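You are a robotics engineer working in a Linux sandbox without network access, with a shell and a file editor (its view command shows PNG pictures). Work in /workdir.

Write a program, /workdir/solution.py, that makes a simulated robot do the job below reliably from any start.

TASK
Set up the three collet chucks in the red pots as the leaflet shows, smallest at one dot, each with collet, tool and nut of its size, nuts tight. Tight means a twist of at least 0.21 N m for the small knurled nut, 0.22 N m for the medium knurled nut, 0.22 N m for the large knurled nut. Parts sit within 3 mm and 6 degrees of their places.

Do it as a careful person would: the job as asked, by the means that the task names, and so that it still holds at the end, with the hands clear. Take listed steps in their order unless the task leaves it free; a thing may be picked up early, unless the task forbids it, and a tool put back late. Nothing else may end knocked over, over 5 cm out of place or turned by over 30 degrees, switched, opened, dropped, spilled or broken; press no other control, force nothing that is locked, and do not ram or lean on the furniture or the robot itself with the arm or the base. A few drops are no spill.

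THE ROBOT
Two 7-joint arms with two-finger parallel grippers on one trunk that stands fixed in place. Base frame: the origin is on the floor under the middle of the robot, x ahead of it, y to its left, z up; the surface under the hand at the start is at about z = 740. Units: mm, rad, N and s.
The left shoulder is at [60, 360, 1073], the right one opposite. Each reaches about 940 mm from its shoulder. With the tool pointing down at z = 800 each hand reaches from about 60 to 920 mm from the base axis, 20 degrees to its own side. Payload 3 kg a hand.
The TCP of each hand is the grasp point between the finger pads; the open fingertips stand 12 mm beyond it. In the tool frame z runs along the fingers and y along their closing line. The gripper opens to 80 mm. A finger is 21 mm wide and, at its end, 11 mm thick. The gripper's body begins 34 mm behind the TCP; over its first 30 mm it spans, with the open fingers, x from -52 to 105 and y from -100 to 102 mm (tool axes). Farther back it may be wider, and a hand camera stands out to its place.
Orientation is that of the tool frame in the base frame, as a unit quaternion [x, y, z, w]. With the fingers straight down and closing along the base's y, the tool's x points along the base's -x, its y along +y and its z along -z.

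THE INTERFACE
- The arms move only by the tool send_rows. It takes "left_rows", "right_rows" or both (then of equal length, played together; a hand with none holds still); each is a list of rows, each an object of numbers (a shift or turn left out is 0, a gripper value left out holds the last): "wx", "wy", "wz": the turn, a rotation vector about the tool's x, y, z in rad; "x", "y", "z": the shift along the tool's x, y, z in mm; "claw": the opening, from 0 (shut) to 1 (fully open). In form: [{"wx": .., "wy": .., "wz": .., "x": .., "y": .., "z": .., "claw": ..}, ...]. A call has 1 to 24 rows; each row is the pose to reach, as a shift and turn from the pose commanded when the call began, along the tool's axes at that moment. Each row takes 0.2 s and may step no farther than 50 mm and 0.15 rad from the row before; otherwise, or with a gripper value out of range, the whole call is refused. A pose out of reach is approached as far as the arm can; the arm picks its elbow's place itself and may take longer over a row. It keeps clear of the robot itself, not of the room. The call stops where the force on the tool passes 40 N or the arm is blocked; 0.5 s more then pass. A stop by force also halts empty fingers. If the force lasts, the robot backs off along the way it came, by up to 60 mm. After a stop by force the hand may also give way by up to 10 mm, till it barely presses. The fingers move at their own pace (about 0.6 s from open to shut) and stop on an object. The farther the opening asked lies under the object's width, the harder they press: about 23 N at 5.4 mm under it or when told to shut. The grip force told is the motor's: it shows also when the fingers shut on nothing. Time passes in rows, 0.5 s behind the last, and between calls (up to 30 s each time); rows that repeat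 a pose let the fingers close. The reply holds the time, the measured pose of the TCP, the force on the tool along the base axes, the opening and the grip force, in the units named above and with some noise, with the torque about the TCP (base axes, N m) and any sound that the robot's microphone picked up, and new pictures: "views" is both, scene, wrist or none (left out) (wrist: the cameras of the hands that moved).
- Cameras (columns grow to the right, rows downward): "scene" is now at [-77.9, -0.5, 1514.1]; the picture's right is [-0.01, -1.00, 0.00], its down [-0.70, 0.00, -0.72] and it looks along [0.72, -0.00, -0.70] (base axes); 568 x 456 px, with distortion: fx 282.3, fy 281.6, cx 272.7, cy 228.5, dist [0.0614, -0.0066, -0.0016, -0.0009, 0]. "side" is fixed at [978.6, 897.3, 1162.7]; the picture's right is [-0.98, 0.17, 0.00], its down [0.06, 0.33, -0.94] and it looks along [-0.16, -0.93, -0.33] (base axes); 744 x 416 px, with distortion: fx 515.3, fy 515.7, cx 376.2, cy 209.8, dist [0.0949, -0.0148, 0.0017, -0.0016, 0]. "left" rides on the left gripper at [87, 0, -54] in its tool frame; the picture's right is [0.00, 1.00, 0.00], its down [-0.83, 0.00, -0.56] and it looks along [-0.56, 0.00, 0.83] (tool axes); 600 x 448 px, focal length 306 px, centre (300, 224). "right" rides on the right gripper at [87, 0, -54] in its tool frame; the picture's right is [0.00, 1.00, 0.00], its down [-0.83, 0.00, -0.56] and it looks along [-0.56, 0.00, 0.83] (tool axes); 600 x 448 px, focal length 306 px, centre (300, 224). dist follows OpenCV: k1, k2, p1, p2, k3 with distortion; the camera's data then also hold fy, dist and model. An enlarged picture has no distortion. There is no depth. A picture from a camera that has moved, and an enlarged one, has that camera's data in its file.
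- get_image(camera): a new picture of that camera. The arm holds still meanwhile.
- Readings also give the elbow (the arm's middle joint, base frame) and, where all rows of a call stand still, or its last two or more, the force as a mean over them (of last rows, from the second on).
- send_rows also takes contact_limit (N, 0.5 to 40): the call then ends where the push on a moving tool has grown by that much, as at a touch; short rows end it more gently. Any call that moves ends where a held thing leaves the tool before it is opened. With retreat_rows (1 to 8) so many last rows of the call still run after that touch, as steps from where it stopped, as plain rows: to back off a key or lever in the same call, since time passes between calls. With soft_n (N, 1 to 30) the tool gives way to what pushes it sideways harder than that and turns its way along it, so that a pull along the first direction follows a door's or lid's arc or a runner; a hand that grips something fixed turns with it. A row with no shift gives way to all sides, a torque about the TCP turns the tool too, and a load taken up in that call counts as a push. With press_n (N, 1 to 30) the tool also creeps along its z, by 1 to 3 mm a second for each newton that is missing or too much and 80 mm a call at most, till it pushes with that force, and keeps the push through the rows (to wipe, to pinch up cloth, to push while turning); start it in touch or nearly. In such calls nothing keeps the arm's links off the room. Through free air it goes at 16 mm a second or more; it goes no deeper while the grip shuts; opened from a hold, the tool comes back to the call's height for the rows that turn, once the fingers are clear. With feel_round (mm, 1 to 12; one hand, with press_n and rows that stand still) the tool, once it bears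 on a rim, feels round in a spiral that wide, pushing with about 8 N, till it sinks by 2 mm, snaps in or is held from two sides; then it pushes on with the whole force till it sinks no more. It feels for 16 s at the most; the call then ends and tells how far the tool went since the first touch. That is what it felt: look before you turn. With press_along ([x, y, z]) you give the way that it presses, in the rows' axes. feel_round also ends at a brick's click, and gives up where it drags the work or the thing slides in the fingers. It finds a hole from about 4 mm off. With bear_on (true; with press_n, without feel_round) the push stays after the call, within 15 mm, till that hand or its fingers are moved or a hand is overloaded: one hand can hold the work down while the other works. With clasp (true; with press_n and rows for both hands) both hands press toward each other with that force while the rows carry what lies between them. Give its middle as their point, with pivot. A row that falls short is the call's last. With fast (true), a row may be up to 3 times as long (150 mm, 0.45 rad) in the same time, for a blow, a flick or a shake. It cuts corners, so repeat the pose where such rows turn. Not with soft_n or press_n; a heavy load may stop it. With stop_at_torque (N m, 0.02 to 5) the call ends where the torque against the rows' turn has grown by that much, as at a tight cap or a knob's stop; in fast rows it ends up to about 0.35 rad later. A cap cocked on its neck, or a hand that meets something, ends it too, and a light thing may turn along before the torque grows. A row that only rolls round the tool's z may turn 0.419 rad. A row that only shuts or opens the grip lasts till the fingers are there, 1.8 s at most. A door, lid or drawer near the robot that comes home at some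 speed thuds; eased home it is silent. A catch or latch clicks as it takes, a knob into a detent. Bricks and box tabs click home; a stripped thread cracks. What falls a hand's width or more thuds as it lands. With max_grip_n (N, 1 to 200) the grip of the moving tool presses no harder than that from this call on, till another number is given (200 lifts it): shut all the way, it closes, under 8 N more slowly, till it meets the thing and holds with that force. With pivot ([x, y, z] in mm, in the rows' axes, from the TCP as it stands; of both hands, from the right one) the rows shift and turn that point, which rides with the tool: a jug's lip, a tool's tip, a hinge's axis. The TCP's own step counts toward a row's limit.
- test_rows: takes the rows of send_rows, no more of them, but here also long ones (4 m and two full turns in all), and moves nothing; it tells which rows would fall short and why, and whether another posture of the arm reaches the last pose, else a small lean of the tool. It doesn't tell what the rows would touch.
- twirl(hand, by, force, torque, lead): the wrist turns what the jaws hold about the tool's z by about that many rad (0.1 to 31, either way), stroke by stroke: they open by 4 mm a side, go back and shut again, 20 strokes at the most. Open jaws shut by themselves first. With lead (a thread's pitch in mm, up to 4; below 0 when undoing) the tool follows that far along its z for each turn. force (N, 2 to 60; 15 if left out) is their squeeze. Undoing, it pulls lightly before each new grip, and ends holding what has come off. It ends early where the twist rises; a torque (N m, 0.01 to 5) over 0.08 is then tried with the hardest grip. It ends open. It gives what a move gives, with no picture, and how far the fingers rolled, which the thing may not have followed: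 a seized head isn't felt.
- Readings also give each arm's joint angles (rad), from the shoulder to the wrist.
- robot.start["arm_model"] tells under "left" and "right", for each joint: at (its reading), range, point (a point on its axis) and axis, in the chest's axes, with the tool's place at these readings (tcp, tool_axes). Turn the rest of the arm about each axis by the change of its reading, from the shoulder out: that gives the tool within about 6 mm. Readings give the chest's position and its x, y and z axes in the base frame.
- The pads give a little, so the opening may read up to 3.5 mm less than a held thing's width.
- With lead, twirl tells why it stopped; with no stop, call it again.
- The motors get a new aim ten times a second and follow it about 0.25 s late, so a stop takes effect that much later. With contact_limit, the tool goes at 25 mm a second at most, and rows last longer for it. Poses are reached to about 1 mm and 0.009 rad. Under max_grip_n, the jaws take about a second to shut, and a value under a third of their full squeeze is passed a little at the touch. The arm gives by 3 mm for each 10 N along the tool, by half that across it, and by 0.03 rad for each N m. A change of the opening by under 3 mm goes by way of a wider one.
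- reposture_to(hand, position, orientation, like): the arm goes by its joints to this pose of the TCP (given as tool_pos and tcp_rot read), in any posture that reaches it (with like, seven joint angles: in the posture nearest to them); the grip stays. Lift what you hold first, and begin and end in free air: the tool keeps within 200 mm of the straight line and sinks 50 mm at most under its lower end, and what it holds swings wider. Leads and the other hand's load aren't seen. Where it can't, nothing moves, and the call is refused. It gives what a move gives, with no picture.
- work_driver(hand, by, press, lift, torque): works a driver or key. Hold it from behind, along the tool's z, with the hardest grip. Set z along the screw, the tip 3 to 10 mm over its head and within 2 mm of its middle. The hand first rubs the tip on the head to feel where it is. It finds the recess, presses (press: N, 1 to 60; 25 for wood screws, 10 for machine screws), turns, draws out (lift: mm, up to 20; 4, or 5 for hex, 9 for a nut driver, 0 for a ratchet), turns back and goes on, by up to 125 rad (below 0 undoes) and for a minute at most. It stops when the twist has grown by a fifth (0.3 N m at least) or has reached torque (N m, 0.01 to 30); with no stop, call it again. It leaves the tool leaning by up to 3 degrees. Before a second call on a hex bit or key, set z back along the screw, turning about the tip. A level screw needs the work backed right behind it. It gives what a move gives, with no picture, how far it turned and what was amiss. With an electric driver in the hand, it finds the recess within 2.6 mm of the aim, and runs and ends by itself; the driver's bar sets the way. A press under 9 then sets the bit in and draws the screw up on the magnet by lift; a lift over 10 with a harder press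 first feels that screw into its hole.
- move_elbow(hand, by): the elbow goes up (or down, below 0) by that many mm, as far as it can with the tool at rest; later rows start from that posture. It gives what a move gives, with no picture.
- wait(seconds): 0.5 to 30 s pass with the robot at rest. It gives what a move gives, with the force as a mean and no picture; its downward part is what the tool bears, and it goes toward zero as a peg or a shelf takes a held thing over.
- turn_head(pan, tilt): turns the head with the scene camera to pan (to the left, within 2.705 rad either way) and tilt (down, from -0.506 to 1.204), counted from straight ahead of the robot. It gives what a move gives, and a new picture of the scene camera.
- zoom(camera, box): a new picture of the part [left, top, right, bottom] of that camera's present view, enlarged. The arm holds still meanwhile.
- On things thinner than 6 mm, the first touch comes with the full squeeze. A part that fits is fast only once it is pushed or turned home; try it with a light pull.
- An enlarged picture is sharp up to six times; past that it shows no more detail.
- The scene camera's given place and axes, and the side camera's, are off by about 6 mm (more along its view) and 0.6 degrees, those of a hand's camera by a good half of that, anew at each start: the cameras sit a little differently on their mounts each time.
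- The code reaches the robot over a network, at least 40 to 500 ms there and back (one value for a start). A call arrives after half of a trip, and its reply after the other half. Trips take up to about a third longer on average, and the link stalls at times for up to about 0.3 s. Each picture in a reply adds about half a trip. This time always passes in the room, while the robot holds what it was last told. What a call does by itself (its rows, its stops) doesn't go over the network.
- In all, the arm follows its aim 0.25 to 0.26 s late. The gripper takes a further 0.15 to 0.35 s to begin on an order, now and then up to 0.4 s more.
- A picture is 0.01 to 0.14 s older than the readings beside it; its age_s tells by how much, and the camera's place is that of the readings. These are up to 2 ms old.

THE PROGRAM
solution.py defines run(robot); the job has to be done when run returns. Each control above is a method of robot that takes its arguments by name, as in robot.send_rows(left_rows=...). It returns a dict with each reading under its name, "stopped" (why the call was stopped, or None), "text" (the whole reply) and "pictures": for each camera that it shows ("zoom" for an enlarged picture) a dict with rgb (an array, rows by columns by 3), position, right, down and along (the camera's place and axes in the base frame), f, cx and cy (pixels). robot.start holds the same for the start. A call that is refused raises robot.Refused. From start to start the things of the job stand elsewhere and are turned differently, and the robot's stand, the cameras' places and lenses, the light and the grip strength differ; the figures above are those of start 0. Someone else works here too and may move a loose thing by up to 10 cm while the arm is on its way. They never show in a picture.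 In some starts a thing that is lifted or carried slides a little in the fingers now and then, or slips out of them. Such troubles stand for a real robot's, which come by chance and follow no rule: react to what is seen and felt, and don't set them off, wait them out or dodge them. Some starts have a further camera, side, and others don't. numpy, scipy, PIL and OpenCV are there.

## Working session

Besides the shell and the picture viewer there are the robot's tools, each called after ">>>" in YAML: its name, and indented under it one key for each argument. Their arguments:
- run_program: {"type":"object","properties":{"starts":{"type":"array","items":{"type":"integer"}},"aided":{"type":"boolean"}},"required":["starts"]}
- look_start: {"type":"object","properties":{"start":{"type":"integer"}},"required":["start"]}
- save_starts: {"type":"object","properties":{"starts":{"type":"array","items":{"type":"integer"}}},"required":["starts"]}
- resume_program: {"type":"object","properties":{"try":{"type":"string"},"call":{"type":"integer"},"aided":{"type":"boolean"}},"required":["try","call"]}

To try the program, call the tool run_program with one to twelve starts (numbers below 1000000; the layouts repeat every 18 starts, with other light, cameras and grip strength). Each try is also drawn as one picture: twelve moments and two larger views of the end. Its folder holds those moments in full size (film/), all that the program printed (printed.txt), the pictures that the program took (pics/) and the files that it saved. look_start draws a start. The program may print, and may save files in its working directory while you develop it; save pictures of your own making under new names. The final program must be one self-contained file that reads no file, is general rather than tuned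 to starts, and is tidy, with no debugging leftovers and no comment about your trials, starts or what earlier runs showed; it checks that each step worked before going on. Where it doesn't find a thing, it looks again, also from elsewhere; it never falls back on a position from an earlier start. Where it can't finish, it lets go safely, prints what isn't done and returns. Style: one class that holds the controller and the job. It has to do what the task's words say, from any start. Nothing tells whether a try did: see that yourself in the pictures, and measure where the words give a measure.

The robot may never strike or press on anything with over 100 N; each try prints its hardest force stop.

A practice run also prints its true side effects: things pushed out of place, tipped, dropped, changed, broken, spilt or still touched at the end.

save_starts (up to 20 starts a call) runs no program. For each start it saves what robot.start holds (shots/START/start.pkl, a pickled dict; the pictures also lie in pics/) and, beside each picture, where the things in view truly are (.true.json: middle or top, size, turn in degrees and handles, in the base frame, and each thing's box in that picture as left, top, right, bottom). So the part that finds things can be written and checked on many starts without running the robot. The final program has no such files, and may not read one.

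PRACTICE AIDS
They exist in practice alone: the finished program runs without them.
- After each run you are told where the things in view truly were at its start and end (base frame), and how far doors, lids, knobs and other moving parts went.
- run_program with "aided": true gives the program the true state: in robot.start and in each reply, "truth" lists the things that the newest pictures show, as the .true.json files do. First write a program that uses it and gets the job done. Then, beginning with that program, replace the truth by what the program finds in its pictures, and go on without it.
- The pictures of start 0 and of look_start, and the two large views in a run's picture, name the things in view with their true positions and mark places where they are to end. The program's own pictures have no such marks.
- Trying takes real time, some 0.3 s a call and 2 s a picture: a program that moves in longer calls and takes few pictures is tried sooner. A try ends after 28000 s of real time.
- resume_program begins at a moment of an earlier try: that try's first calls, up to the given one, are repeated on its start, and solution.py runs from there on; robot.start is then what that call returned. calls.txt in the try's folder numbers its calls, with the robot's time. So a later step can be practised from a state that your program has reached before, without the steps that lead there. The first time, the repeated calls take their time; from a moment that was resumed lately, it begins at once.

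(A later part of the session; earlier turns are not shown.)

```bash
cd /workdir; cat src/d_parts.py
```

```text
    # ---------------------------------------------------------------- finding parts

    @staticmethod
    def cells(points):
        cell = np.round((points[..., :2] - CORNER) / CELL).astype(int)
        return np.clip(cell[..., 1], 0, GRID[0] - 1), np.clip(cell[..., 0], 0, GRID[1] - 1)

    @staticmethod
    def middle(part, pose=None):
        pose = pose or part.pose
        return pose.foot + pose.axis * (np.mean(FLANGE) if part.kind == 'chuck' else part.shape.length / 2)

    @staticmethod
    def lying_tilt(part):
        """The tilt at which a part lies on a level surface."""
        (r, z), tilts = part.shape.skin.T, np.radians(np.arange(70, 90.1, .5))[:, None]
        return tilts[(np.cos(tilts) * (part.shape.length * .45 - z) + np.sin(tilts) * r).max(1).argmin(), 0]

    def rest_pose(self, part, place, height, tilt=0., azimuth=0.):
        """The pose with the part's middle over a place and its lowest point at a height."""
        r, z = part.shape.skin.T
        pose = Record(foot=np.zeros(3), axis=tilted(tilt, azimuth))
        pose.foot = np.r_[place[:2] - self.middle(part, pose)[:2],
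                          TABLE + height - (z * np.cos(tilt) - r * np.sin(tilt)).min()]
        return pose

    def scan(self, views, part, poses, spread, step):
        """Slides each pose over the table to where it meets the most edges; the best come first."""
        steps = np.arange(-spread, spread + .1, step)
        shifts, tried = np.array([(x, y, 0) for x in steps for y in steps]), []
        for pose in poses:
            found, total = self.support(views, lambda view: self.outline(view, part.shape, pose), shifts)
            merit = found - .15 * total
            tried.append(Record(foot=pose.foot + shifts[merit.argmax()], axis=pose.axis, merit=merit.max()))
        return sorted(tried, key=lambda pose: -pose.merit)

    def discount(self, views, part, pose):
        """Marks down the fit of a lying tool whose edges go on beyond its ends, or that floats or is sunk in."""
        found, total = self.support(views, lambda view: self.outline(view, part.shape, pose),
                                    pose.axis * (part.shape.length + 3) * np.array([[-1], [1]]))
        share = np.clip(2 * (1 - (found / (total + 15)).max() / max(pose.match, .01)), 0, 1)
        line = pose.foot + np.linspace(-4, part.shape.length + 4, 40)[:, None] * pose.axis
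        floor = self.heights[self.cells(line)]
        gaps = line[:, 2] - part.shape.radius - TABLE - floor
        if gaps.reshape(2, -1).min(1).max() > 1.2 or np.mean((gaps < -2.5) & (floor == PLATE[2])) > .3:
            share *= .7
        pose.match, pose.merit = pose.match * share, pose.merit - abs(pose.merit) * (1 - share)
        return pose

    def settle(self, stages, part, pose, rests=True):
        """Polishes a pose from coarse views to fine; one that rests leaves its rest only if that fits better."""
        loose, upright, free = np.diag([4, 4, 4, .1, .1, .1]), abs(pose.axis[2]) > .999, pose
        for views in stages:
            pose = self.polish(views, part.shape, pose, loose[[0, 1, 5]], (1.6, 1.))
            free = self.polish(views, part.shape, free, loose, (1.6, 1.))
        if part.kind == 'tool' and upright:
            return pose
        if part.kind == 'tool' and rests:
            return max((self.discount(stages[-1], part, fit) for fit in (pose, free)), key=lambda fit: fit.merit)
        moved = np.linalg.norm(free.axis - pose.axis) > .025 or abs(free.foot[2] - pose.foot[2]) > 1.2
        return free if free.match > pose.match + rests * (.04 if upright else .02) and (moved or not rests) else pose

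    def check_ends(self, views, part, pose):
        """Turns the pose of a lying tool end for end if need be: along its shank the shading changes least."""
        changes, counts = np.zeros(2), np.full(2, 1e-6)
        for view in views:
            side = unit(np.cross(pose.axis, view.eye - pose.foot)) * part.shape.radius
            points = (pose.foot + np.linspace(.06, .94, 41)[:, None] * part.shape.length * pose.axis +
                      np.linspace(-.6, .6, 5)[:, None, None] * side)
            shade = np.log(self.sample(view.tone, self.project(view, points))[..., 1] + 10)
            seen = self.in_sight(points + UP * part.shape.radius, view.eye)
            seen = (seen[:, 1:] & seen[:, :-1]).reshape(5, 2, 20)
            changes += (np.minimum(abs(np.diff(shade)), .1).reshape(5, 2, 20) * seen).sum((0, 2))
            counts += seen.sum((0, 2))
        if changes[0] * counts[1] > changes[1] * counts[0]:
            pose.foot, pose.axis = pose.foot + pose.axis * part.shape.length, -pose.axis

    def credible(self, views, part, pose):
        """Whether a fit has edges enough and the colour of its part, not that of the table or a white fixture.

        The sides of a standing tool may mirror the table.
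        """
        points, colours = placed(part.shape.cloud[::3] * (.8, .8, 1), pose), np.zeros((1, 4))
        for view in views:
            seen = self.sample(np.dstack([view.tone, view.bare]), self.project(view, points)[None])[0]
            colours = np.vstack([colours, seen[self.in_sight(points, view.eye)]])
        red, green, blue, _ = np.median(colours, 0)
        darkest, brightest = SHADES[part.kind][part.size]
        white = green > 100 and red * 1.02 > blue > red * .8 and pose.axis[2] < .8
        bare = colours[:, 3].mean() > (.7 if part.kind == 'tool' and pose.axis[2] > .99 and pose.match > PLAIN else .3)
        return (pose.match > SEEN and pose.merit > LEAST_MERIT[part.kind] and not bare and
                darkest < green < brightest and not white and (red > 1.3 * blue) == (part.kind == 'collet'))

    def floors(self, kind, place):
        """The heights on which a part near a place may rest, the likeliest first."""
        around = place + np.linspace(0, 14, 8)[:, None, None] * heading(YAWS)[:, :2]
        levels, counts = np.unique(self.ground[self.cells(around)], return_counts=True)
        in_rack = kind in RACKS and np.linalg.norm(self.holes[kind] - place, axis=1).min() < 10
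        return ([RACKS[kind].floor] if in_rack else []) + list(map(float, levels[np.argsort(-counts)[:2]]))

    def upright_poses(self, part, place, heights):
        tilts = (0, np.pi)[:1 + (part.kind in ('collet', 'nut'))]
        return [self.rest_pose(part, place, height, tilt) for height in heights for tilt in tilts]

    def standing_fits(self, stages, part, place):
        """Poses near a place in which a part stands on either end."""
        floors = self.floors(part.kind, place)
        poses = (self.scan(stages[0], part, self.upright_poses(part, place, floors), 18, 1.5)[:2] +
                 self.scan(stages[1], part, self.upright_poses(part, place, floors[:1]), 6, 1))
        return [self.settle(stages[1:], part, pose) for pose in self.scan(stages[1], part, poses, 2, .8)[:2]]

    def seated_fits(self, stages, part, place):
        """Poses in which a part sits upright on its seat in the pot at a place, or a little above or below it."""
        heights = SEAT_TOP[part.kind] - part.shape.length + np.array(RISES[part.kind])
        poses = self.scan(stages[1], part, self.upright_poses(part, place, heights), 2, .8)
        if part.kind == 'tool':
            return [max((self.settle(stages[1:], part, pose) for pose in poses), key=lambda pose: pose.match)]
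        return [self.settle(stages[1:], part, pose, False) for pose in poses[:2]]

    def perched_fits(self, stages, part, place):
        """Poses in which a part leans on its seat in the pot at a place; only close fits count."""
        pivot, heights, tilts = PERCHES[part.kind]
        axes = [tilted(tilt, azimuth) for tilt in tilts for azimuth in YAWS]
        poses = [Record(foot=np.r_[place, TABLE + height] - pivot * axis, axis=axis)
                 for height in heights for axis in axes]
        poses = self.scan(stages[1], part, poses, *((9, 1.5) if pivot else (1, 1)))[:4]
        fits = [self.settle(stages[1:], part, pose, False) for pose in poses]
        return [pose for pose in fits if pose.match > PLAIN and pose.axis[2] < .998]

    def without_plate(self, view):
        """A view with the rim of the pots' plate blanked out, lest it outshine a dark part that lies next to it."""
        u, v = self.local(Record(at=self.pots.mean(0), yaw=self.row))
        beyond = np.float32(np.maximum(abs(u) - PLATE[0] / 2, abs(v) - PLATE[1] / 2))
        top, foot = (cv2.warpPerspective(beyond, self.plane(view, z), view.clear.shape[::-1]) for z in (PLATE[2], 0))
        return Record(**dict(vars(view), edges=view.edges * ((top < -1.2) | (np.minimum(top, foot) > 1.2))[..., None]))

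    def lying_fits(self, stages, parts, place, lengthwise):
        """For each of some parts of one kind, poses near a place in which it lies or leans."""
        kind = parts[0].kind
        model, found = self.parts[kind, round(np.mean([part.size for part in parts]))], [[] for _ in parts]
        azimuths = np.radians(np.arange(0, 360, 4 if kind == 'tool' else 8))
        if lengthwise is not None:
            azimuths = azimuths[abs(wrap(azimuths - lengthwise, np.pi)) < .35]
        views, step = stages[0], 1.8
        if kind == 'tool':
            stages = [list(map(self.without_plate, stage)) for stage in stages]
            views, step = stages[1], 1.2
        for height in self.floors(kind, place)[:2]:
            poses = [self.rest_pose(model, place, height, self.lying_tilt(model) - raised, azimuth)
                     for raised in (0, .25, .5, .75)[:4 if kind == 'chuck' else 2] for azimuth in azimuths]
            rough = [(self.middle(model, pose), np.arccos(pose.axis[2]) - self.lying_tilt(model),
                      np.arctan2(pose.axis[1], pose.axis[0]))
                     for pose in self.scan(views, model, poses, 18, step)[:4]]
            for middle, tilt, azimuth in rough + [(rough[0][0], -rough[0][1], rough[0][2] + np.pi)]:
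                for part, fits in zip(parts, found):
                    pose = self.rest_pose(part, middle, height, tilt + self.lying_tilt(part), azimuth)
                    fits.append(self.settle(stages, part, self.scan(views, part, [pose], 5, 1)[0]))
        return found

    def identify(self, stages, parts, place, lengthwise=None):
        """For each of some parts of one kind, its best pose near a place, if any; lengthwise hints at its azimuth."""
        def best(part, poses):
            return max((pose for pose in poses if pose and self.credible(stages[0], part, pose)),
                       key=lambda pose: pose.merit, default=None)

        pot = min(self.pots, key=lambda pot: np.linalg.norm(pot - place))
        in_pot = np.linalg.norm(pot - place) < 14
        found = [best(part, self.seated_fits(stages, part, pot)) or best(part, self.perched_fits(stages, part, pot))
                 if in_pot else best(part, self.standing_fits(stages, part, place)) for part in parts]
        if parts[0].kind == 'tool' and (in_pot or np.linalg.norm(self.holes['tool'] - place, axis=1).min() < 10):
            return found
        if lengthwise is None and any(pose and pose.match > PLAIN for pose in found):
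            return found
        lying = self.lying_fits(stages, parts, place, lengthwise)
        return [best(part, [pose, *others]) for part, pose, others in zip(parts, found, lying)]

    def find_slots(self, views, part, pose):
        """The azimuth of the slots in the flange of a standing chuck: where their edges show and the rims do not."""
        half, steps = SLOT_HALF_WIDTH, (np.arange(6)[:, None] + .5) / 6
        mouth, arc = np.sqrt(FLANGE_RADIUS ** 2 - half ** 2), np.linspace(-.28, .28, 6)
        corners = np.array([(mouth, -half, 0), (SLOT_FLOOR, -half, 0), (SLOT_FLOOR, half, 0), (mouth, half, 0)])
        lines = [(a + UP * z, b + UP * z) for z in FLANGE for a, b in zip(corners, corners[1:])]
        lines += [(corner + UP * FLANGE[0], corner + UP * FLANGE[1]) for corner in corners[::3]]
        notch = np.vstack([a + (b - a) * steps for a, b in lines]), np.repeat([(b - a) / 6 for a, b in lines], 6, 0)
        rims = (np.vstack([FLANGE_RADIUS * heading(arc) + UP * z for z in np.add(FLANGE, (.6, -.7))]),
                2.7 * np.tile(heading(arc + np.pi / 2), (2, 1)))
        upright = turn(np.cross(UP, pose.axis))

        def found(azimuth, points, tangents):
            def draw(view):
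                eye = (view.eye - pose.foot) @ frame
                top = points * (1, 1, 0) + UP * np.maximum(points[:, 2:], FLANGE[1])
                seen = self.unhidden(part.shape, top, eye) & ((points[:, 2] > FLANGE[1] - 1) | (eye[0] > abs(eye[1])))
                return pose.foot + points[seen] @ frame.T, tangents[seen] @ frame.T

            length = 0
            for frame in (upright @ turn(UP * azimuth), upright @ turn(UP * (azimuth + np.pi))):
                on_edges, total = self.support(views, draw)
                length += on_edges[0] - .15 * total[0]
            return length

        azimuths = np.radians(np.arange(0, 180, 1.5))
        score = np.array([found(azimuth, *notch) - found(azimuth, *rims) for azimuth in azimuths])
        near = azimuths[score.argmax()] + np.radians(np.arange(-3, 3.1, .25))
        return near[np.convolve([found(azimuth, *notch) for azimuth in near], np.hanning(9), 'same').argmax()]

    def snap(self, hand, window=None):
        """A picture from a hand at rest, whole or enlarged, its camera placed by the reading of the TCP."""
        self.call('wait', seconds=.5)
        reply = self.call('zoom', camera=hand, box=window) if window else self.call('get_image', camera=hand)
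        picture = dict(reply['pictures']['zoom' if window else hand])
        axes = np.stack([picture[key] for key in ('right', 'down', 'along')], 1)
        picture['position'] = self.tool(hand)[0] + axes @ (CAMERA_AT @ CAMERA_AXES)
        return picture

    def survey(self):
        """Wide pictures of the table from both hands."""
        views = []
        for hand, side in HANDS.items():
            for x, y, yaw, lean in SURVEY:
                angles = yaw * side, np.radians(lean), 0
                eye = x, y * side, self.survey_height
                self.travel(hand, np.r_[eye - attitude(angles) @ CAMERA_AT, angles], gap=80)
                views.append(self.view(hand, self.snap(hand)))
        self.paint(views)
        return views

    def spot(self, kind, place, height, lengthwise=None):
        part = self.parts[kind, 1]
        return Record(kind=kind, place=place, lengthwise=lengthwise, shape=part.shape,
                      pose=self.rest_pose(part, place, height))

    def pot_spots(self, part):
        """The seats into which a part may have fallen, its own first."""
        return [self.spot(part.kind, self.pots[size], SEAT_TOP[part.kind] - part.shape.length)
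                for size in np.roll(range(3), -part.size)]

    def find_spots(self, views):
        """Notes where the colours say that parts may be, the likeliest of each kind first."""
        free = (cv2.erode(self.bench.astype(np.uint8), np.ones((15, 15), np.uint8)) > 0) & ~self.leaflet
        table = free & (self.ground == 0)
        seeds = [('chuck', self.peaks(self.vote(views, 'dark', 26) * table, 18, .3)),
                 ('chuck', self.peaks(self.vote(views, 'dark', 62) * free * (self.ground != PLATE[2]), 20, .45)),
                 ('collet', self.peaks(self.vote(views, 'gold', 16) * free, 7, .35)),
                 ('tool', self.holes['tool']),
                 ('nut', self.peaks(self.vote(views, 'dark', 14) * table, 13, .5))]
        self.spots = []
        self.chart()
        spots = []
        for kind, places in seeds:
            for place in [] if all(self.parts[kind, size].pose for size in range(3)) else places:
                floor = RACKS[kind].floor if kind in RACKS and self.ground[self.cells(place)] > PLATE[2] else 0
                spot = self.spot(kind, place, floor)
                fits = [(self.scan(views, part, [self.rest_pose(part, place, floor)], 4.5, 1.5)[0], part.shape)
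                        for part in self.parts.values() if part.kind == kind]
                spot.pose, spot.shape = max(fits, key=lambda fit: fit[0].merit)
                spots.append(spot)
        standing = [spot for spot in spots if spot.pose.merit > 0]
        spots = sorted(standing, key=lambda spot: -spot.pose.merit) + [
            spot for spot in spots if all(np.linalg.norm(spot.place - other.place) > 20 for other in standing)]
        self.spots = [spot for spot in spots if not self.explained(spot)]
        self.chart()

    def new_spots(self, views, kind):
        """The places in reach, other than those of known parts, where something has come since the first survey."""
        votes = np.max([self.vote(views, 'new', height) * (abs(self.ground + 8 - height) < 9)
                        for height in (5, 14, 20, 38, 64)], 0)
        votes *= self.bench & ~self.leaflet & (self.spans().min(0) < REACH)
        joined = cv2.morphologyEx((votes > .42).astype(np.uint8), cv2.MORPH_CLOSE, np.ones((3, 3), np.uint8))
        count, labels = cv2.connectedComponents(joined)
        weights, spots = np.bincount(labels.ravel(), votes.ravel(), count) * (np.arange(count) > 0), []
        for label in np.argsort(-weights)[:min((weights > 8).sum(), 6)]:
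            points = CORNER + CELL * np.argwhere(labels == label)[:, ::-1]
            spread, axes = np.linalg.eigh(np.cov(points.T))
            slender = kind == 'tool' and spread[1] > 5 * spread[0]
            spots.append(self.spot(kind, points.mean(0), np.median(self.ground[labels == label]),
                                   np.arctan2(axes[1, 1], axes[0, 1]) if slender else None))
        return spots

    def explained(self, spot):
        """Whether a known part stands or lies at a spot, other than a seated one that may carry what is sought."""
        for part in self.parts.values():
            if part.pose and not (part.done and part.kind != spot.kind):
                offset, axis = spot.place - part.pose.foot[:2], part.pose.axis[:2]
                along = np.clip(offset @ axis / max(axis @ axis, 1e-6), 0, part.shape.length)
                if np.linalg.norm(offset - along * axis) < part.shape.radius + 3:
                    return True
        return False

    def vantage(self, spot, slant, hands, unlike, distances=(190., 270.)):
        """A hand and a stance from which its camera sees a spot at a slant.

        It is best far round from the yaws in unlike, and not where the spot was lately looked at from in vain.
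        """
        yaw, lean, distance = (a.ravel() for a in np.meshgrid(YAWS, (0, .3, -.25), distances))
        eyes = spot + distance[:, None] * tilted(slant, yaw + np.pi)
        ring = spot + 12 * heading(YAWS[::3])
        cost = abs(lean) * 2 + (distance - distances[0]) / 60 + sum(1 + np.cos(yaw - other) for other in unlike)
        cost += 6 * (1 - np.array([self.in_sight(ring, eye).mean() for eye in eyes]))
        cost += sum(1.5 * (abs(wrap(yaw - other)) < .5) for place, other in self.looks
                    if np.linalg.norm(place - spot) < 25)
        cost[abs(slant + lean - CAMERA_PITCH + .16) > .32] = np.inf
        angles, choices = np.c_[yaw, lean, 0 * yaw], []
        for hand in hands:
            stances = np.c_[eyes - attitude(angles) @ CAMERA_AT, angles]
            total = cost + self.strain(hand, stances)
            away = abs(stances - self.stance(hand))
            total += away[:, 3] * .5 + np.linalg.norm(away[:, :3], axis=1) / 400 + self.parked(hand)
            total[self.headroom(hand, stances, 80., WIDE) < 0] = np.inf
            choices += [(total[i], hand, stances[i]) for i in np.flatnonzero(np.isfinite(total))]
        for _, hand, stance in sorted(choices, key=lambda choice: choice[0])[:8]:
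            if self.reachable(hand, stance):
                return hand, stance
        return None, None

    def look_round(self, spot, extent, slants, count, hands=HANDS, lift=0.):
        """Up to count shots of a spot from different sides, at the first of some slants that can be had."""
        shots, yaws = [], []
        for slant in slants:
            hand, stance = self.vantage(spot + UP * lift, slant, hands, yaws)
            if hand:
                self.travel(hand, stance, gap=80)
                shots.append(self.shoot(hand, spot, extent))
                yaws.append(stance[3])
            if len(shots) == count:
                break
        if not shots:
            raise Trouble('there is no place to look from')
        self.looks += [(spot, yaw) for yaw in yaws]
        return shots

    def shoot(self, hand, spot, extent):
        """An enlarged picture round a spot, as views from coarse to fine."""
        place, axes = self.tool(hand)
        *across, depth = ((spot - place) @ axes - CAMERA_AT) @ CAMERA_AXES
        pixel = np.array(across) * CAMERA_FOCAL / depth + PICTURE / 2
        half = PICTURE / 2 * np.clip(extent * CAMERA_FOCAL / depth / (PICTURE[1] / 2), 1 / 6, 1)
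        pixel = np.clip(pixel, half, PICTURE - half)
        picture = self.snap(hand, [round(v) for v in (*pixel - half, *pixel + half)])
        return [self.view(hand, picture, self.state[f'{hand}_finger_gap'], max(picture['f'] / depth / density, 1))
                for density in (.8, 1.6, 3.4)]

    def inspect(self, spot, parts, lengthwise=None):
        """Looks closely at a spot from two sides, and gives the shots and the best pose there for each part."""
        self.chart(parts[0] if len(parts) == 1 else None)
        shots = self.look_round(spot, parts[-1].shape.length * .55 + 22, (.7, .25, .45, .9), 2)
        return shots, self.identify(list(zip(*shots)), parts, spot[:2], lengthwise)

    def calibrate(self):
        """Surveys the table, sets the cameras right and finds the fixtures."""
        for hand in HANDS:
            self.follow(hand, self.stance(hand) + RISE * max(PARK[2] - self.stance(hand)[2], 0))
        self.ground, self.spots = np.zeros(GRID, np.float32), []
        self.chart()
        views = self.survey()
        self.match_features(views)
        self.find_pots(views)
        self.refine_mounts(views)
        self.find_fixtures(views)
        self.find_spots(views)
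        middle = np.r_[self.pots[1], TABLE + POT_TOP / 2]
        close = [shot[-1] for hand in reversed(HANDS)
                 for shot in self.look_round(middle, 115, (.7, .25) * 3, 4, [hand], POT_TOP / 2 + 15)]
        self.refine_mounts(views + close)
        self.read_dots(close)
        self.first_survey = [Record(tone=view.tone, plane=self.plane(view, 0)) for view in views]

    def get_bearings(self):
        """Calibrates, from another height again if the fixtures are not made out."""
        for height in SURVEY_HEIGHTS:
            self.survey_height = height
            try:
                return self.calibrate()
            except FAULTS as trouble:
                print(f'{trouble}; looking again from elsewhere')
        raise Trouble('the things on the table were not made out')

    def accept(self, part, pose, shots):
        part.pose, part.first, part.doubtful, pose.slots = pose, part.first or pose, False, None
        views, self.looks = [shot[-1] for shot in shots], []
        if part.kind == 'chuck' and pose.axis[2] > .99:
            pose.slots = self.find_slots(views, part, pose)
        if part.kind == 'tool' and pose.axis[2] < .9:
            self.check_ends(views, part, pose)

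    @staticmethod
    def outdoes(pose, other):
        """Whether a fit is clearly better than another, if there is one."""
        return not other or pose.match > other.match + .1 and pose.merit > other.merit

    def try_spots(self, kind, spots):
        """Inspects spots until all parts of a kind are known, sharing the sizes out among what is seen."""
        parts = [part for part in self.parts.values() if part.kind == kind and not part.done]
        known, sightings, worth, shares = [part.pose for part in parts], [], [], []
        for spot in spots:
            if all(part.pose for part in parts) or self.explained(spot):
                continue
            middle = np.r_[spot.place, self.middle(parts[0], spot.pose)[2]]
            try:
                sightings.append(self.inspect(middle, parts, spot.lengthwise))
            except Trouble as trouble:
                print(f'{trouble}; looking at the next place')
                continue
            worth.append([pose.merit if pose and self.outdoes(pose, before) else 0
                          for pose, before in zip(sightings[-1][1], known)])
            shares = [(i, j) for i, j in zip(*linear_sum_assignment(worth, maximize=True)) if worth[i][j] > 0]
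            for j, part in enumerate(parts):
                part.pose = next((sightings[i][1][j] for i, share in shares if share == j), known[j])
        for i, j in shares:
            self.accept(parts[j], sightings[i][1][j], sightings[i][0])
        self.spots = [spot for spot in self.spots if spot.kind != kind and not self.explained(spot)]

    def look_again(self, part):
        """Inspects a part where it is thought to be; it is lost if it is not seen there."""
        shots, (pose,) = self.inspect(self.middle(part), [part])
        if pose:
            self.accept(part, pose, shots)
        else:
            part.pose = None

    def search(self, part):
        """Finds a part and the lost ones of its kind, with a new survey if the noted spots do not hold it."""
        kind = part.kind
        self.try_spots(kind, [spot for spot in self.spots if spot.kind == kind] + self.pot_spots(part)[:1])
        if not part.pose:
            views = self.survey()
            self.mark_changes(views)
            self.find_spots(views)
            noted = [spot for spot in self.spots if spot.kind == kind]
            self.try_spots(kind, self.new_spots(views, kind) + noted + self.pot_spots(part))
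```

```bash
cd /workdir; cat src/g_job.py
```

```text
    # ---------------------------------------------------------------- handling

    def approach(self, move):
        """Brings the fingers down to a part after a last look from just above it; gives the shift seen there."""
        part, hand = move.part, move.hand
        part.failed.append(move)
        self.chart(part)
        lift = max(-self.headroom(hand, move.take[None], 80., ROOMY)[0], 40.)
        self.travel(hand, move.take + RISE * lift, gap=80)
        shot = self.shoot(hand, self.middle(part), part.shape.length * .55 + 22)
        seen = self.polish(shot[1:2], part.shape, part.pose, 4 * np.eye(6)[:2], (4., 2.))
        seen = self.polish(shot[2:], part.shape, seen, 4 * np.eye(6)[:2], (1.6, 1.))
        shift = (seen.foot - part.pose.foot) / 2
        if seen.match < .6 * part.pose.match or np.linalg.norm(shift) > 1:
            shift = 0 * shift
            if move.open and all(np.linalg.norm(other.take[:3] - move.take[:3]) > 20 for other in part.failed[-2:-1]):
                raise Trouble(f'the {part.name} may have been moved')
        stance = move.take + np.r_[shift, 0, 0, 0]
        self.go(hand, stance + RISE * lift, gap=move.open)
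        self.trim(hand, stance + RISE * lift, 1.)
        if self.follow(hand, stance + RISE * 3, step=5., contact_limit=6):
            raise Trouble(f'the hand met something beside the {part.name}')
        if self.follow(hand, stance, contact_limit=4) and self.tool(hand)[0][2] > stance[2] + 2.5:
            self.follow(hand, stance, contact_limit=4)
        if self.tool(hand)[0][2] > stance[2] + 2.5:
            raise Trouble(f'the hand did not get down to the {part.name}')
        return shift

    def pinch(self, move):
        """Grips a part, notes its pose in the hand and gives the gap."""
        part, shift = move.part, self.approach(move)
        gap = self.grip(move.hand, 0)
        place, axes = self.tool(move.hand)
        hold = Record(foot=(part.pose.foot + shift - place) @ axes, axis=part.pose.axis @ axes)
        self.carrying = Record(move=move, back=move.take + np.r_[shift, 0, 0, 0], hold=hold)
        self.chart(part, (False, False, False))
        return gap

    def take(self, move):
        """Grips a part across its axis, which the pads bring square between them."""
        part, (height, width, *_), gap = move.part, move.grip, self.pinch(move)
        hold = self.carrying.hold
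        pads, hold.axis = (hold.foot + hold.axis * height) * (1, 0, 1), unit(hold.axis * (1, 0, 1))
        hold.foot = pads - hold.axis * height
        if part.kind == 'chuck' and height > FLANGE[1]:
            self.check_size(part, gap)
        if not width - 4.2 < gap < width + 1.5:
            raise Trouble(f'the fingers closed to {gap} mm on the {part.name}')

    def check_size(self, part, gap):
        """Exchanges two chucks in the records if the width of the nose in the fingers is that of the other."""
        for size, radius in enumerate(NOSE_RADIUS):
            other = self.parts['chuck', size]
            if other is not part and not other.done and abs(gap + .2 - 2 * radius) < .8:
                part.pose, other.pose, other.doubtful = other.pose, part.pose, True
                raise Trouble(f'the {part.name} is really the {other.name}')

    def load(self):
        """Points of the part in the hand, in the tool's frame."""
        return placed(self.carrying.move.part.shape.cloud[::12], self.carrying.hold)

    def swings(self, move, hold):
        """The angles by which a part may have swung between the pads: far only where a chuck's weight pulls it."""
        part, play = move.part, 0 if move.part.kind == 'tool' else 8
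        levers = [np.cross(attitude(stance[3:])[2], hold.axis * (CHUCK_BALANCE - move.grip[0]))[1]
                  for stance in (move.take, self.stance(move.hand)) if part.kind == 'chuck'] or [0]
        return np.radians(np.arange(-64 if min(levers) < -8 else -play, (64 if max(levers) > 8 else play) + 1, 2))

    def fit_hold(self, shot, part, pose, pads, closing, swings):
        """The best pose for a part that may have slid down between the pads or swung about their closing line."""
        tried, freedom, aside = [], np.zeros((4, 6)), unit(np.cross(closing, UP))
        shifts = np.array([UP * z + aside * x for z in np.arange(-14, 3.1) for x in np.arange(-4, 4.1)])
        for angle in swings:
            swing = turn(closing * angle)
            swung = Record(foot=pads + swing @ (pose.foot - pads), axis=swing @ pose.axis)
            found, total = self.support(shot[1:2], lambda view: self.outline(view, part.shape, swung), shifts)
            merit = found / total - np.linalg.norm(shifts * (.006, .006, .002), axis=1) - .06 * abs(angle)
            tried.append(Record(foot=swung.foot + shifts[merit.argmax()], axis=swung.axis, merit=merit.max()))
        freedom[:3, :3], freedom[3, 3:] = (UP, closing * .5, aside * .5), closing * .02 * (len(swings) > 1)
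        fits = [pose] + sorted(tried, key=lambda pose: -pose.merit)[:3]
        for view in shot[1:]:
            fits = [self.polish([view], part.shape, fit, freedom, (1.6, 1.)) for fit in fits]
        return max(fits, key=lambda fit: fit.match + .02 * (fit is fits[0]))

    def check_hold(self):
        """Looks at the part in the hand; if it has slid, notes its new pose there and says so."""
        move, hold = self.carrying.move, self.carrying.hold
        part, hand, (place, axes) = move.part, move.hand, self.tool(move.hand)
        if self.state[f'{hand}_finger_gap'] < move.grip[1] - 5:
            raise Trouble(f'the {part.name} has left the fingers')
        pose = Record(foot=place + axes @ hold.foot, axis=axes @ hold.axis)
        shot = self.shoot(hand, pose.foot + pose.axis * part.shape.length / 2, part.shape.length * .45 + 16)
        pads = pose.foot + pose.axis * move.grip[0]
        seen = self.fit_hold(shot, part, pose, pads, axes[:, 1], self.swings(move, hold))
        if seen.match < .8 * SEEN:
            raise Trouble(f'the {part.name} sits askew in the fingers')
        slid = np.linalg.norm(seen.foot - pose.foot) > 2.2 or np.linalg.norm(seen.axis - pose.axis) > .035
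        if slid:
            self.carrying.hold = Record(foot=(seen.foot - place) @ axes, axis=seen.axis @ axes)
        return slid

    def slant(self):
        return np.arctan2(self.carrying.hold.axis[0], -self.carrying.hold.axis[2])

    def aim(self):
        """The stance that brings the part in the hand to its target, the yaw as planned."""
        move = self.carrying.move
        yaw, axis = move.put[3], move.target.axis
        angles = yaw, wrap(self.slant() + np.arctan2(axis @ heading(yaw), axis[2])), 0
        return np.r_[move.target.foot - attitude(angles) @ self.carrying.hold.foot, angles]

    def hover(self, height):
        """Brings the part in the hand over its target, until a look shows that it has not slid on the way."""
        for _ in range(3):
            if not self.check_hold():
                break
            self.go(self.carrying.move.hand, self.aim() + RISE * height, step=15.)
        return self.aim()

    def lower(self, hand, stance, limit):
        """Lowers a held part until it bears, slowly at the last; gives how far above the stance that was."""
        near = self.tool(hand)[0][2] < stance[2] + 4
        if near or not self.follow(hand, stance + RISE * 3, step=5., contact_limit=limit):
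            self.follow(hand, stance - RISE * 1.5, step=1.5, contact_limit=limit)
        return self.tool(hand)[0][2] - stance[2]

    def insert(self, part, hand):
        """Lowers a held part into its seat from just above, feeling for the way in if it meets a rim."""
        depth, limit = ENTRY[part.kind](part.size), 8 if part.kind == 'chuck' else 4
        for _ in range(3):
            stance = self.hover(depth + 20)
            self.go(hand, stance + RISE * (depth + 11))
            self.trim(hand, stance + RISE * (depth + 11))
            short = self.lower(hand, stance, limit)
            if short > DROP_IN[part.kind] and part.kind != 'chuck':
                self.press(hand, [{'z': 0.}] * 3, feel_round=4)
                short = self.lower(hand, np.r_[self.stance(hand)[:2], stance[2:]], limit)
            if short < DROP_IN[part.kind]:
                return
            self.go(hand, np.r_[self.stance(hand)[:2], stance[2] + depth + 20, stance[3:]], step=10.)
        raise Trouble(f'the {part.name} did not go in')

    def carry(self, move):
        """Takes the part in the hand to its target, or to another if it has swung; gives the move as it was made."""
        part, hand = move.part, move.hand
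        self.go(hand, self.stance(hand) + RISE * (90 if part.kind == 'chuck' else 30), step=10.)
        if part.kind == 'chuck' and self.check_hold():
            slant = 5 * round(np.degrees(self.slant()) / 5)
            if slant != move.key[2]:
                move = self.plan(part, {(*move.key[:2], slant, None): [(0, self.stance(hand), move.open)]})
                if not move:
                    raise Trouble(f'the {part.name} has swung too far')
                self.carrying.move = move
        if self.at_pot(part, move.target):
            self.travel(hand, self.aim() + RISE * (ENTRY[part.kind](part.size) + 20), self.load())
            self.insert(part, hand)
        else:
            self.travel(hand, self.aim() + RISE * 40, self.load())
            stance = self.hover(40)
            self.lower(hand, stance + RISE * (max(move.put[2] - stance[2], 0) + 1.5), 4)
        return move

    def handle(self, part):
        """Makes one move with a part and looks where it has come to."""
        move = self.plan(part) if len(part.failed) % 4 < 3 else None
        if not move:
            return self.dislodge(part)
        hand = move.hand
        self.take(move)
        if (part.kind == 'chuck' and self.at_pot(part) and self.at_pot(part, move.target)
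                and abs(move.put[4] - move.take[4]) < .02):
            self.go(hand, self.stance(hand) + RISE * 3)
            self.go(hand, np.r_[self.aim()[:2], self.tool(hand)[0][2], self.aim()[3:]])
            self.lower(hand, self.aim(), 8)
        else:
            move = self.carry(move)
        return self.let_go(move)

    def nudge(self, move):
        """Pushes or rolls a part with the shut fingers and looks where it has come to."""
        part, hand, start = move.part, move.hand, self.middle(move.part)
        self.approach(move)
        if move.rolls:
            ends = self.stance(hand) + np.outer([0] * 7 + [.1, .3, .6, 1], np.r_[move.stroke, 0, 0, 0])
            self.press(hand, self.rows(hand, ends))
        else:
            self.follow(hand, self.stance(hand) + np.r_[move.stroke, 0, 0, 0], step=4., contact_limit=6)
        moved = (self.tool(hand)[0] - move.take[:3]) * (1, 1, 0)
        part.pose.foot = part.pose.foot + moved * (.4 if move.rolls else .8)
        self.go(hand, self.stance(hand) + RISE * 45, step=15.)
        self.look_again(part)
        if not part.pose or np.linalg.norm(self.middle(part) - start) > 4:
            part.failed = []

    def dislodge(self, part):
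        """Moves a part that cannot be gripped well where it is to a free place on the table."""
        move = self.plan_escape(part)
        if not move.open:
            return self.nudge(move)
        if self.pinch(move) < 2:
            raise Trouble(f'the fingers missed the {part.name}')
        lift = RISE * (30 + part.shape.length * (part.kind == 'chuck'))
        self.go(move.hand, move.take + RISE, move.take + lift, step=6.)
        self.travel(move.hand, move.put + lift, self.load())
        self.lower(move.hand, move.put + RISE * 1.5, 4)
        self.let_go(move)

    def let_go(self, move):
        part, hand = move.part, move.hand
        part.pose, part.failed = Record(foot=move.target.foot, axis=move.target.axis, match=0., merit=0.), []
        self.grip(hand, move.release)
        self.carrying = None
        self.go(hand, self.stance(hand) + RISE * 45, step=15.)
        self.look_again(part)

    def rise_of(self, part):
        """How far a part in its pot stands above its seat; None if it is elsewhere or awry."""
        if part.pose and part.pose.axis[2] > np.cos(np.radians(5)):
            top, seat = part.pose.foot + part.pose.axis * part.shape.length, self.seat(part)
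            if np.linalg.norm(top[:2] - seat.foot[:2]) < 2.5:
                return top[2] - TABLE - SEAT_TOP[part.kind]
        return None

    def twirl(self, hand, angle):
        """Runs a nut down by an angle or until it resists."""
        for by in np.full(2, angle / 2) if angle > 14 else [angle]:
            if self.call('twirl', hand=hand, by=float(by), lead=THREAD_PITCH, torque=TWIST_AIMED)['stopped']:
                break

    def wring(self, hand, start, gap):
        """Tightens a nut by slow strokes with the hardest grip; gives the twist that it is known to have taken.

        Fingers too weak for the twist aimed for slip round the nut, but draw it tighter with each stroke.
        """
        def takes(twist):
            self.go(hand, start)
            self.grip(hand, 0)
            rows = [{'wz': float(angle)} for angle in np.cumsum([.03] * 8 + [.11] * 16)]
            stopped = self.call('send_rows', **{f'{hand}_rows': rows}, stop_at_torque=twist)['stopped']
            self.grip(hand, gap)
            return bool(stopped)

        if not any(map(takes, [TWIST_SEATED] * 3)):
            return 0
        if list(itertools.islice(filter(takes, [TWIST_AIMED] * WRING_STROKES), WRING_STOPS)):
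            return TWIST_AIMED
        return next(filter(takes, [TWIST_TIGHT] * 4), TWIST_SEATED)

    def tighten(self, part):
        """Screws down a nut that sits on its thread; it is done if it bears and is seen to have come down."""
        self.chart(part, (False, True, True))
        way, gap = np.clip(self.rise_of(part) + NUT_TRAVEL, 0, NUT_TRAVEL), part.grips[0][1] + 14
        centre = np.r_[self.seat(part).foot[:2], TABLE + SEAT_TOP['nut'] - NUT_TRAVEL + 6]
        hand = min(HANDS, key=lambda hand: np.linalg.norm(centre - SHOULDER * (1, HANDS[hand], 1)))
        down = np.r_[centre, self.bearing(hand, centre) + HANDS[hand] * np.mean(ROLL_RANGE) + 1, 0, 0]
        start = down + RISE * way * .75
        self.travel(hand, start + RISE * 45, gap=gap)
        self.trim(hand, start + RISE * 45, 1.)
        if self.follow(hand, start, step=5., contact_limit=5):
            raise Trouble(f'the hand met something over the {part.name}')
        if part.jammed:
            self.call('twirl', hand=hand, by=-4, lead=-THREAD_PITCH)
            self.grip(hand, gap)
        self.trim(hand, start)
        self.twirl(hand, 2 * np.pi * way / THREAD_PITCH + 1.5)
        twist = self.wring(hand, down, gap)
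        self.go(hand, self.stance(hand) + RISE * 45, step=15.)
        self.look_again(part)
        rise = self.rise_of(part)
        part.done = twist > 0 and rise is not None and abs(rise + NUT_TRAVEL) < 1.5
        part.jammed = twist > 0 and not part.done
        if not part.done:
            raise Trouble(f'the {part.name} is not tight')
        print(f'The {part.name} took a twist of {twist} N m.' if twist >= TWIST_TIGHT else
              f'The {part.name} is as tight as the fingers can turn it; they slip before its twist can be read.')

    def advance(self, part):
        """Takes the next step with a part whose pose is known."""
        rise = self.rise_of(part)
        if part.kind == 'nut' and rise is not None and rise < 2.5:
            self.tighten(part)
        elif not self.seated(part):
            self.handle(part)
        part.done = part.done or self.seated(part)

    def seated(self, part):
        rise = self.rise_of(part)
        return part.kind != 'nut' and rise is not None and abs(rise) < 2

    def recover(self):
        """Gets the hands clear after a step went wrong, putting back what is held."""
        if self.carrying:
            part, hand, back = self.carrying.move.part, self.carrying.move.hand, self.carrying.back
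            if self.state[f'{hand}_finger_gap'] > 2:
                self.chart(part, (False, False, False))
                if np.linalg.norm(self.stance(hand) - back) > 3:
                    self.follow(hand, *self.route(hand, self.stance(hand), back + RISE * 60, self.load()))
                    self.lower(hand, back, 4)
                self.grip(hand, self.state[f'{hand}_finger_gap'] + 10)
            self.carrying = None
        for hand in HANDS:
            if self.tool(hand)[0][2] < TABLE + 200:
                self.follow(hand, self.stance(hand) + RISE * 60, step=15.)

    def set_up(self, kind):
        """Works on the three parts of a kind in turn until each is seen in its place."""
        parts = [part for part in self.parts.values() if part.kind == kind]
        while todo := [part for part in parts if not part.done and part.tries < MOST_TRIES]:
            part = min(todo, key=lambda part: (bool(part.pose) and not part.doubtful, part.setbacks // 3))
            try:
                if not part.pose:
                    self.search(part)
                    part.tries += 0 if part.pose else SEARCH_TRIES
                elif part.doubtful:
                    self.look_again(part)
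                else:
                    self.advance(part)
                    part.tries += .4
            except FAULTS as trouble:
                print(f'{trouble}; trying again')
                part.tries, part.setbacks, part.doubtful = part.tries + 1, part.setbacks + (not self.carrying), True
                self.recover()
        if not all(part.done for part in parts):
            raise Trouble(f'not every {kind} could be set up')

    def run(self):
        try:
            self.get_bearings()
            for kind in KINDS:
                self.set_up(kind)
        except FAULTS as trouble:
            print(f'Giving up: {trouble}')
        try:
            self.recover()
            self.chart()
            for hand in HANDS:
                self.park(hand)
        except FAULTS as trouble:
            print(f'Could not park: {trouble}')
        missing = [part.name for part in self.parts.values() if not part.done]
        print('Not done: ' + ', '.join(missing) if missing else 'All three chucks are set up.')


def run(robot):
    Fitter(robot).run()
```

```bash
cd /workdir; wc -l runs/045_start143/calls.txt; head -c 1500 runs/045_start143/calls.txt; ls runs/045_start143/pics | wc -l
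```

```text
1333 runs/045_start143/calls.txt
1 0.9 s send_rows
2 1.8 s send_rows
3 5.3 s send_rows
4 6.5 s move_elbow
5 8.6 s send_rows
6 9.5 s send_rows
7 10.6 s wait
8 10.8 s get_image
9 14.0 s send_rows
10 15.6 s send_rows
11 16.8 s wait
12 16.9 s get_image
13 19.8 s send_rows
14 20.7 s send_rows
15 21.9 s wait
16 22.1 s get_image
17 25.3 s send_rows
18 28.5 s send_rows
19 29.4 s send_rows
20 30.6 s wait
21 30.9 s get_image
22 34.2 s send_rows
23 35.1 s send_rows
24 36.3 s wait
25 36.5 s get_image
26 39.2 s send_rows
27 40.1 s send_rows
28 41.3 s wait
29 41.5 s get_image
30 44.5 s send_rows
31 47.6 s send_rows
32 49.5 s send_rows
33 50.3 s send_rows
34 51.5 s wait
35 51.7 s get_image
36 54.1 s send_rows
37 55.0 s send_rows
38 56.1 s wait
39 56.3 s get_image
40 59.3 s send_rows
41 60.2 s send_rows
42 61.4 s wait
43 61.5 s get_image
44 64.8 s send_rows
45 68.1 s send_rows
46 69.0 s send_rows
47 70.2 s wait
48 70.4 s get_image
49 73.8 s send_rows
50 74.6 s send_rows
51 75.8 s wait
52 76.0 s get_image
53 78.6 s send_rows
54 79.5 s send_rows
55 80.6 s wait
56 80.8 s get_image
57 87.2 s test_rows
58 90.9 s send_rows
59 92.2 s move_elbow
60 93.1 s send_rows
61 94.3 s wait
62 94.5 s zoom
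63 94.9 s test_rows
64 98.0 s send_rows
65 101.2 s send_rows
66 102.1 s send_rows
67 103.3 s wait
68 103.5 s zoom
69 103.9 s test_rows
70 106.2 s send_rows
71 107.1 s send_rows
72 108.2 s wait
73 108.4 s zoom
74 108.8 s test_rows
75 112.3 s send_rows
76 116.1 s send_rows
77 117.0 s send_rows
78 118.1 s wait
79 118.3 s zoom
80 122.3 s send_ro482
```

```bash
cd /workdir; cat src/e_move.py
```

```text
    # ---------------------------------------------------------------- moving

    def call(self, name, **arguments):
        try:
            reply = getattr(self.robot, name)(**arguments)
        except self.robot.Refused as refusal:
            raise Trouble(f'{name} was refused: {refusal}') from refusal
        self.state.update({key: value for key, value in reply.items() if key.startswith(tuple(HANDS))})
        return reply

    def tool(self, hand):
        """The measured place and axes of a hand's TCP."""
        return (np.array(self.state[f'{hand}_tool_pos'], float),
                Rotation.from_quat(self.state[f'{hand}_tcp_rot']).as_matrix())

    def stance(self, hand):
        """The measured pose as x, y, z, yaw, lean and cant, the yaw counted the way the wrist is wound."""
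        place, axes = self.tool(hand)
        yaw, lean, cant = angles_of(axes)
        wound = self.bearing(hand, place) + HANDS[hand] * self.state[f'{hand}_joint angles'][6]
        return np.r_[place, wound + wrap(yaw - wound), lean, cant]

    @staticmethod
    def bearing(hand, places):
        return np.arctan2(places[..., 1] - SHOULDER[1] * HANDS[hand], places[..., 0] - SHOULDER[0])

    def rows(self, hand, stances):
        place, axes = self.tool(hand)
        shifts = (stances[:, :3] - place) @ axes
        turns = Rotation.from_matrix(axes.T @ attitude(stances[:, 3:])).as_rotvec()
        for before, vector in zip(turns, turns[1:]):
            if np.linalg.norm(vector - before) > np.pi:
                vector -= 2 * np.pi * unit(vector)
        return [dict(zip(('x', 'y', 'z', 'wx', 'wy', 'wz'), map(float, row))) for row in np.c_[shifts, turns]]

    @staticmethod
    def spaced(corners, step, angle):
        """Stances along a line through corners, at most step and angle apart."""
        stances = []
        for a, b in zip(corners, corners[1:]):
            count = max(np.linalg.norm(b[:3] - a[:3]) / step, np.linalg.norm(b[3:] - a[3:]) / angle, 1)
            stances += list(np.linspace(a, b, int(np.ceil(count - 1e-6)) + 1)[1:])
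        return np.array(stances)

    def follow(self, hand, *corners, step=42., gap=None, **options):
        """Moves through stances and gives the reason for a stop, if there was one."""
        stances = self.spaced([self.stance(hand), *corners], step, .125)
        for part in np.array_split(stances, np.ceil(len(stances) / 21)):
            lead_in = self.spaced([self.stance(hand), part[0]], step * 1.1, .1)
            if len(lead_in) > 4:
                return 'it fell behind'
            rows = self.rows(hand, np.vstack([lead_in, part[1:]]))
            if gap is not None:
                rows[0]['claw'] = min(gap / 80, 1.)
            stopped = self.call('send_rows', **{f'{hand}_rows': rows}, **options)['stopped']
            if stopped:
                return stopped
        return None

    def go(self, hand, *corners, **options):
        """Moves through free air."""
        for way in (corners, corners[-1:]):
            stopped = self.follow(hand, *way, **options)
            error = self.stance(hand) - corners[-1]
            if stopped or np.linalg.norm(error[:3]) > 25:
                break
            if np.linalg.norm(error[:3]) < 8 and np.linalg.norm(wrap(error[3:])) < .08:
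                return
        raise Trouble(f'the {hand} hand did not get through: {stopped or "out of reach"}')

    def trim(self, hand, stance, tolerance=.3):
        """Takes out what error a move has left."""
        for _ in range(3):
            error = self.stance(hand) - stance
            if np.linalg.norm(error[:2]) < tolerance and np.linalg.norm(error[3:]) < .012:
                break
            self.go(hand, stance)

    def press(self, hand, rows, **options):
        """Plays rows while bearing down lightly."""
        self.call('send_rows', **{f'{hand}_rows': rows}, press_n=6, press_along=list(-self.tool(hand)[1][2]), **options)

    def grip(self, hand, gap):
        self.call('send_rows', **{f'{hand}_rows': [{'claw': min(gap / 80, 1.)}]})
        return self.state[f'{hand}_finger_gap']

    def bends(self, hand, start, goal):
        """Corners of the way between two stances, on which the hand is drawn in from far out before it turns."""
        ends = np.array([start, goal])
        beyond = np.linalg.norm(ends[:, :2] - SHOULDER[:2] * (1, HANDS[hand]), axis=1) - TURNING_REACH
        ends[:, :3] -= heading(self.bearing(hand, ends)) * beyond[:, None]
        return [start, *ends[beyond > 0], goal]

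    def route(self, hand, start, goal, load=None):
        """Corners of a way that clears everything between two stances, and loose parts wherever they may be."""
        loose = max([0] + [part.shape.length for part in self.parts.values() if not part.done and part.kind != 'tool'])
        line = np.vstack([start, self.spaced(self.bends(hand, start, goal), 20., .06)])
        needed = line[:, 2] - self.headroom(hand, line, 80., WIDE, load, loose)
        needed[[0, -1]] = np.maximum(needed[[0, -1]], line[[0, -1], 2])
        needed = np.maximum.reduce([needed, np.r_[needed[1:], 0], np.r_[0, needed[:-1]]])
        line[:, 2] = np.minimum(np.maximum.accumulate(needed), np.maximum.accumulate(needed[::-1])[::-1])
        return [*line[:-1:2], line[-1], goal]

    def make_way(self, hand):
        for other in HANDS:
            if other != hand and not self.parked(other):
                self.park(other)

    def travel(self, hand, goal, load=None, **options):
        self.make_way(hand)
        *way, goal = self.route(hand, self.stance(hand), goal, load)
        self.go(hand, *way, **options)
        self.lift_elbow(hand)
        self.go(hand, goal, **options)

    def lift_elbow(self, hand):
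        """Brings the elbow back up where it has drifted aside."""
        sag = self.posture(hand, self.stance(hand)[None]).elbows[0][0, 2] - self.state[f'{hand}_elbow'][2]
        if sag > 12:
            self.call('move_elbow', hand=hand, by=float(sag))

    @staticmethod
    def parking(hand):
        return np.r_[PARK * (1, HANDS[hand], 1), -.6 * HANDS[hand], 0, 0]

    def parked(self, hand):
        return np.linalg.norm(self.stance(hand)[:3] - self.parking(hand)[:3]) < 30

    def park(self, hand):
        self.go(hand, *self.route(hand, self.stance(hand), self.parking(hand)))
        self.lift_elbow(hand)

    def reachable(self, hand, *stances):
        """Whether the arm can get from where it is to each of these stances in turn, over the top."""
        self.make_way(hand)
        corners = [self.stance(hand)]
        for stance in stances:
            height = max(corners[-1][2], stance[2])
            corners += [*self.bends(hand, *(np.r_[end[:2], height, end[3:]] for end in (corners[-1], stance))), stance]
        way = self.spaced(corners, 400., .9)
        return 'fall short' not in self.call('test_rows', **{f'{hand}_rows': self.rows(hand, way[:24])})['text']

    # ---------------------------------------------------------------- room for the arm

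    def chart(self, part=None, counts=(True, True, True)):
        """Draws up the height maps: one of what may hide a part, and one each for the fingers, hand and arm.

        counts tells for which of the three the part itself is in the way. A lost part may stand in any pot.
        """
        def add(heights, things):
            heights = heights.copy()
            for thing in things:
                if thing and thing.pose:
                    points = placed(thing.shape.cloud, thing.pose)
                    np.maximum.at(heights, self.cells(points), (points[:, 2] - TABLE).astype(np.float32))
            return heights

        self.heights = add(self.ground, [other for other in self.parts.values() if other is not part])
        lost = [other for other in self.parts.values()
                if other.first and (other.doubtful or not other.pose) and other.tries < MOST_TRIES]
        rest = add(self.heights, self.spots + [spot for other in lost for spot in self.pot_spots(other)])
        whole = add(rest, [part])
        self.layers, self.widened = [whole if count else rest for count in counts], {}

    def height_near(self, layer, radius, points):
        if (layer, radius) not in self.widened:
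            disc = cv2.getStructuringElement(cv2.MORPH_ELLIPSE, (2 * round(radius / CELL) + 1,) * 2)
            self.widened[layer, radius] = cv2.dilate(self.layers[layer], disc)
        return TABLE + self.widened[layer, radius][self.cells(points)]

    @staticmethod
    def posture(hand, stances):
        """The places and angles of the wrist of an arm that has its elbow up, and where the elbow may sway to."""
        axes, shoulder = attitude(stances[:, 3:]), SHOULDER * (1, HANDS[hand], 1)
        z = axes[..., 2]
        flange = stances[:, :3] - WRIST_BACK * z
        wrist = flange - WRIST_ASIDE * unit((flange - shoulder) * (1, 1, 0))
        for _ in range(3):
            ray = wrist - shoulder
            span, level = np.linalg.norm(ray, axis=1), unit(ray * (1, 1, 0))
            corner = np.arccos(np.clip((span ** 2 + FOREARM ** 2 - UPPER_ARM ** 2) / (2 * span * FOREARM), -1, 1))
            pitch = (np.arcsin(unit(ray)[:, 2]) - corner - FOREARM_KINK)[:, None]
            forearm = level * np.cos(pitch) + UP * np.sin(pitch)
            bend = np.arccos((forearm * z).sum(1))
            aside = unit(forearm - z * np.cos(bend)[:, None])
            wrist = flange - WRIST_ASIDE * aside
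        roll = HANDS[hand] * np.arctan2(-(aside * axes[..., 1]).sum(1), -(aside * axes[..., 0]).sum(1))
        middle = np.mean(ROLL_RANGE)
        ray = unit(wrist - shoulder)
        upward, hub = unit(UP - ray * ray[:, 2:]), wrist - ray * FOREARM * np.cos(corner)[:, None]
        upward = upward * FOREARM * np.sin(corner)[:, None]
        elbows = [hub + upward * np.cos(sway) + np.cross(upward, ray) * np.sin(sway)
                  for sway in (0, -ELBOW_SWAY, ELBOW_SWAY)]
        return Record(wrist=wrist, flange=flange, elbows=elbows, forearm=forearm, bend=bend,
                      roll=middle + wrap(roll - middle), span=np.linalg.norm(wrist - shoulder, axis=1),
                      flipped=((UP * np.cos(pitch) - level * np.sin(pitch)) * z).sum(1) > 0)

    def strain(self, hand, stances):
        """How awkward each stance is for the arm (infinite if out of reach); winds the yaws the wrist's way."""
        arm = self.posture(hand, stances)
        wound = self.bearing(hand, stances) + HANDS[hand] * arm.roll
        stances[:, 3] = wound + wrap(stances[:, 3] - wound)
        play = np.minimum(arm.roll - ROLL_RANGE[0], ROLL_RANGE[1] - arm.roll)
        strain = ((np.maximum(arm.span - 635, 0) / 36) ** 2 + np.maximum(.6 - play, 0) * 2 +
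                  np.maximum(.7 - arm.bend, 0) * 3 + 3 * arm.flipped)
        return np.where((arm.span < 704) & (arm.span > 230) & (play > .12) & (arm.bend > .25), strain, np.inf)

    def headroom(self, hand, stances, gap, margins, load=None, least=0.):
        """How far each stance could sink before the fingers, hand, load or arm come too near anything."""
        gap = np.broadcast_to(gap, len(stances))
        if not 0 < len(stances) <= 200:
            return np.array([room for i in range(0, len(stances), 200)
                             for room in self.headroom(hand, stances[i:i + 200], gap[i:i + 200], margins, load, least)])
        axes, arm = attitude(stances[:, 3:]), self.posture(hand, stances)
        body = self.body if load is None else np.vstack([self.body, load])
        finger = self.finger + gap[:, None, None] * (0, .5, 0)
        joints = [arm.flange + axes[..., 2] * 40, arm.flange - axes[..., 2] * 30, (arm.flange + arm.wrist) / 2,
                  *(arm.wrist - arm.forearm * along for along in range(0, 300, 60))]
        clouds = [stances[:, None, :3] + points @ axes.transpose(0, 2, 1)
                  for points in (np.hstack([finger, finger * (1, -1, 1)]), body)]
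        joints += [(elbow + arm.wrist) / 2 for elbow in arm.elbows]
        housing = arm.wrist + HOUSING_ASIDE * HANDS[hand] * unit(np.cross(axes[..., 2], arm.forearm))
        balls = ((joints, ARM_RADIUS), (arm.elbows, ELBOW_RADIUS),
                 ([housing - arm.forearm * along for along in (0, 50, 100)], HOUSING_RADIUS))
        clouds.append(np.hstack([at[:, None] + radius * self.bowl for places, radius in balls for at in places]))
        return np.min([(cloud[..., 2] - above - np.maximum(self.height_near(layer, aside, cloud), TABLE + least)).min(1)
                       for layer, (cloud, (aside, above)) in enumerate(zip(clouds, margins))], 0)
```

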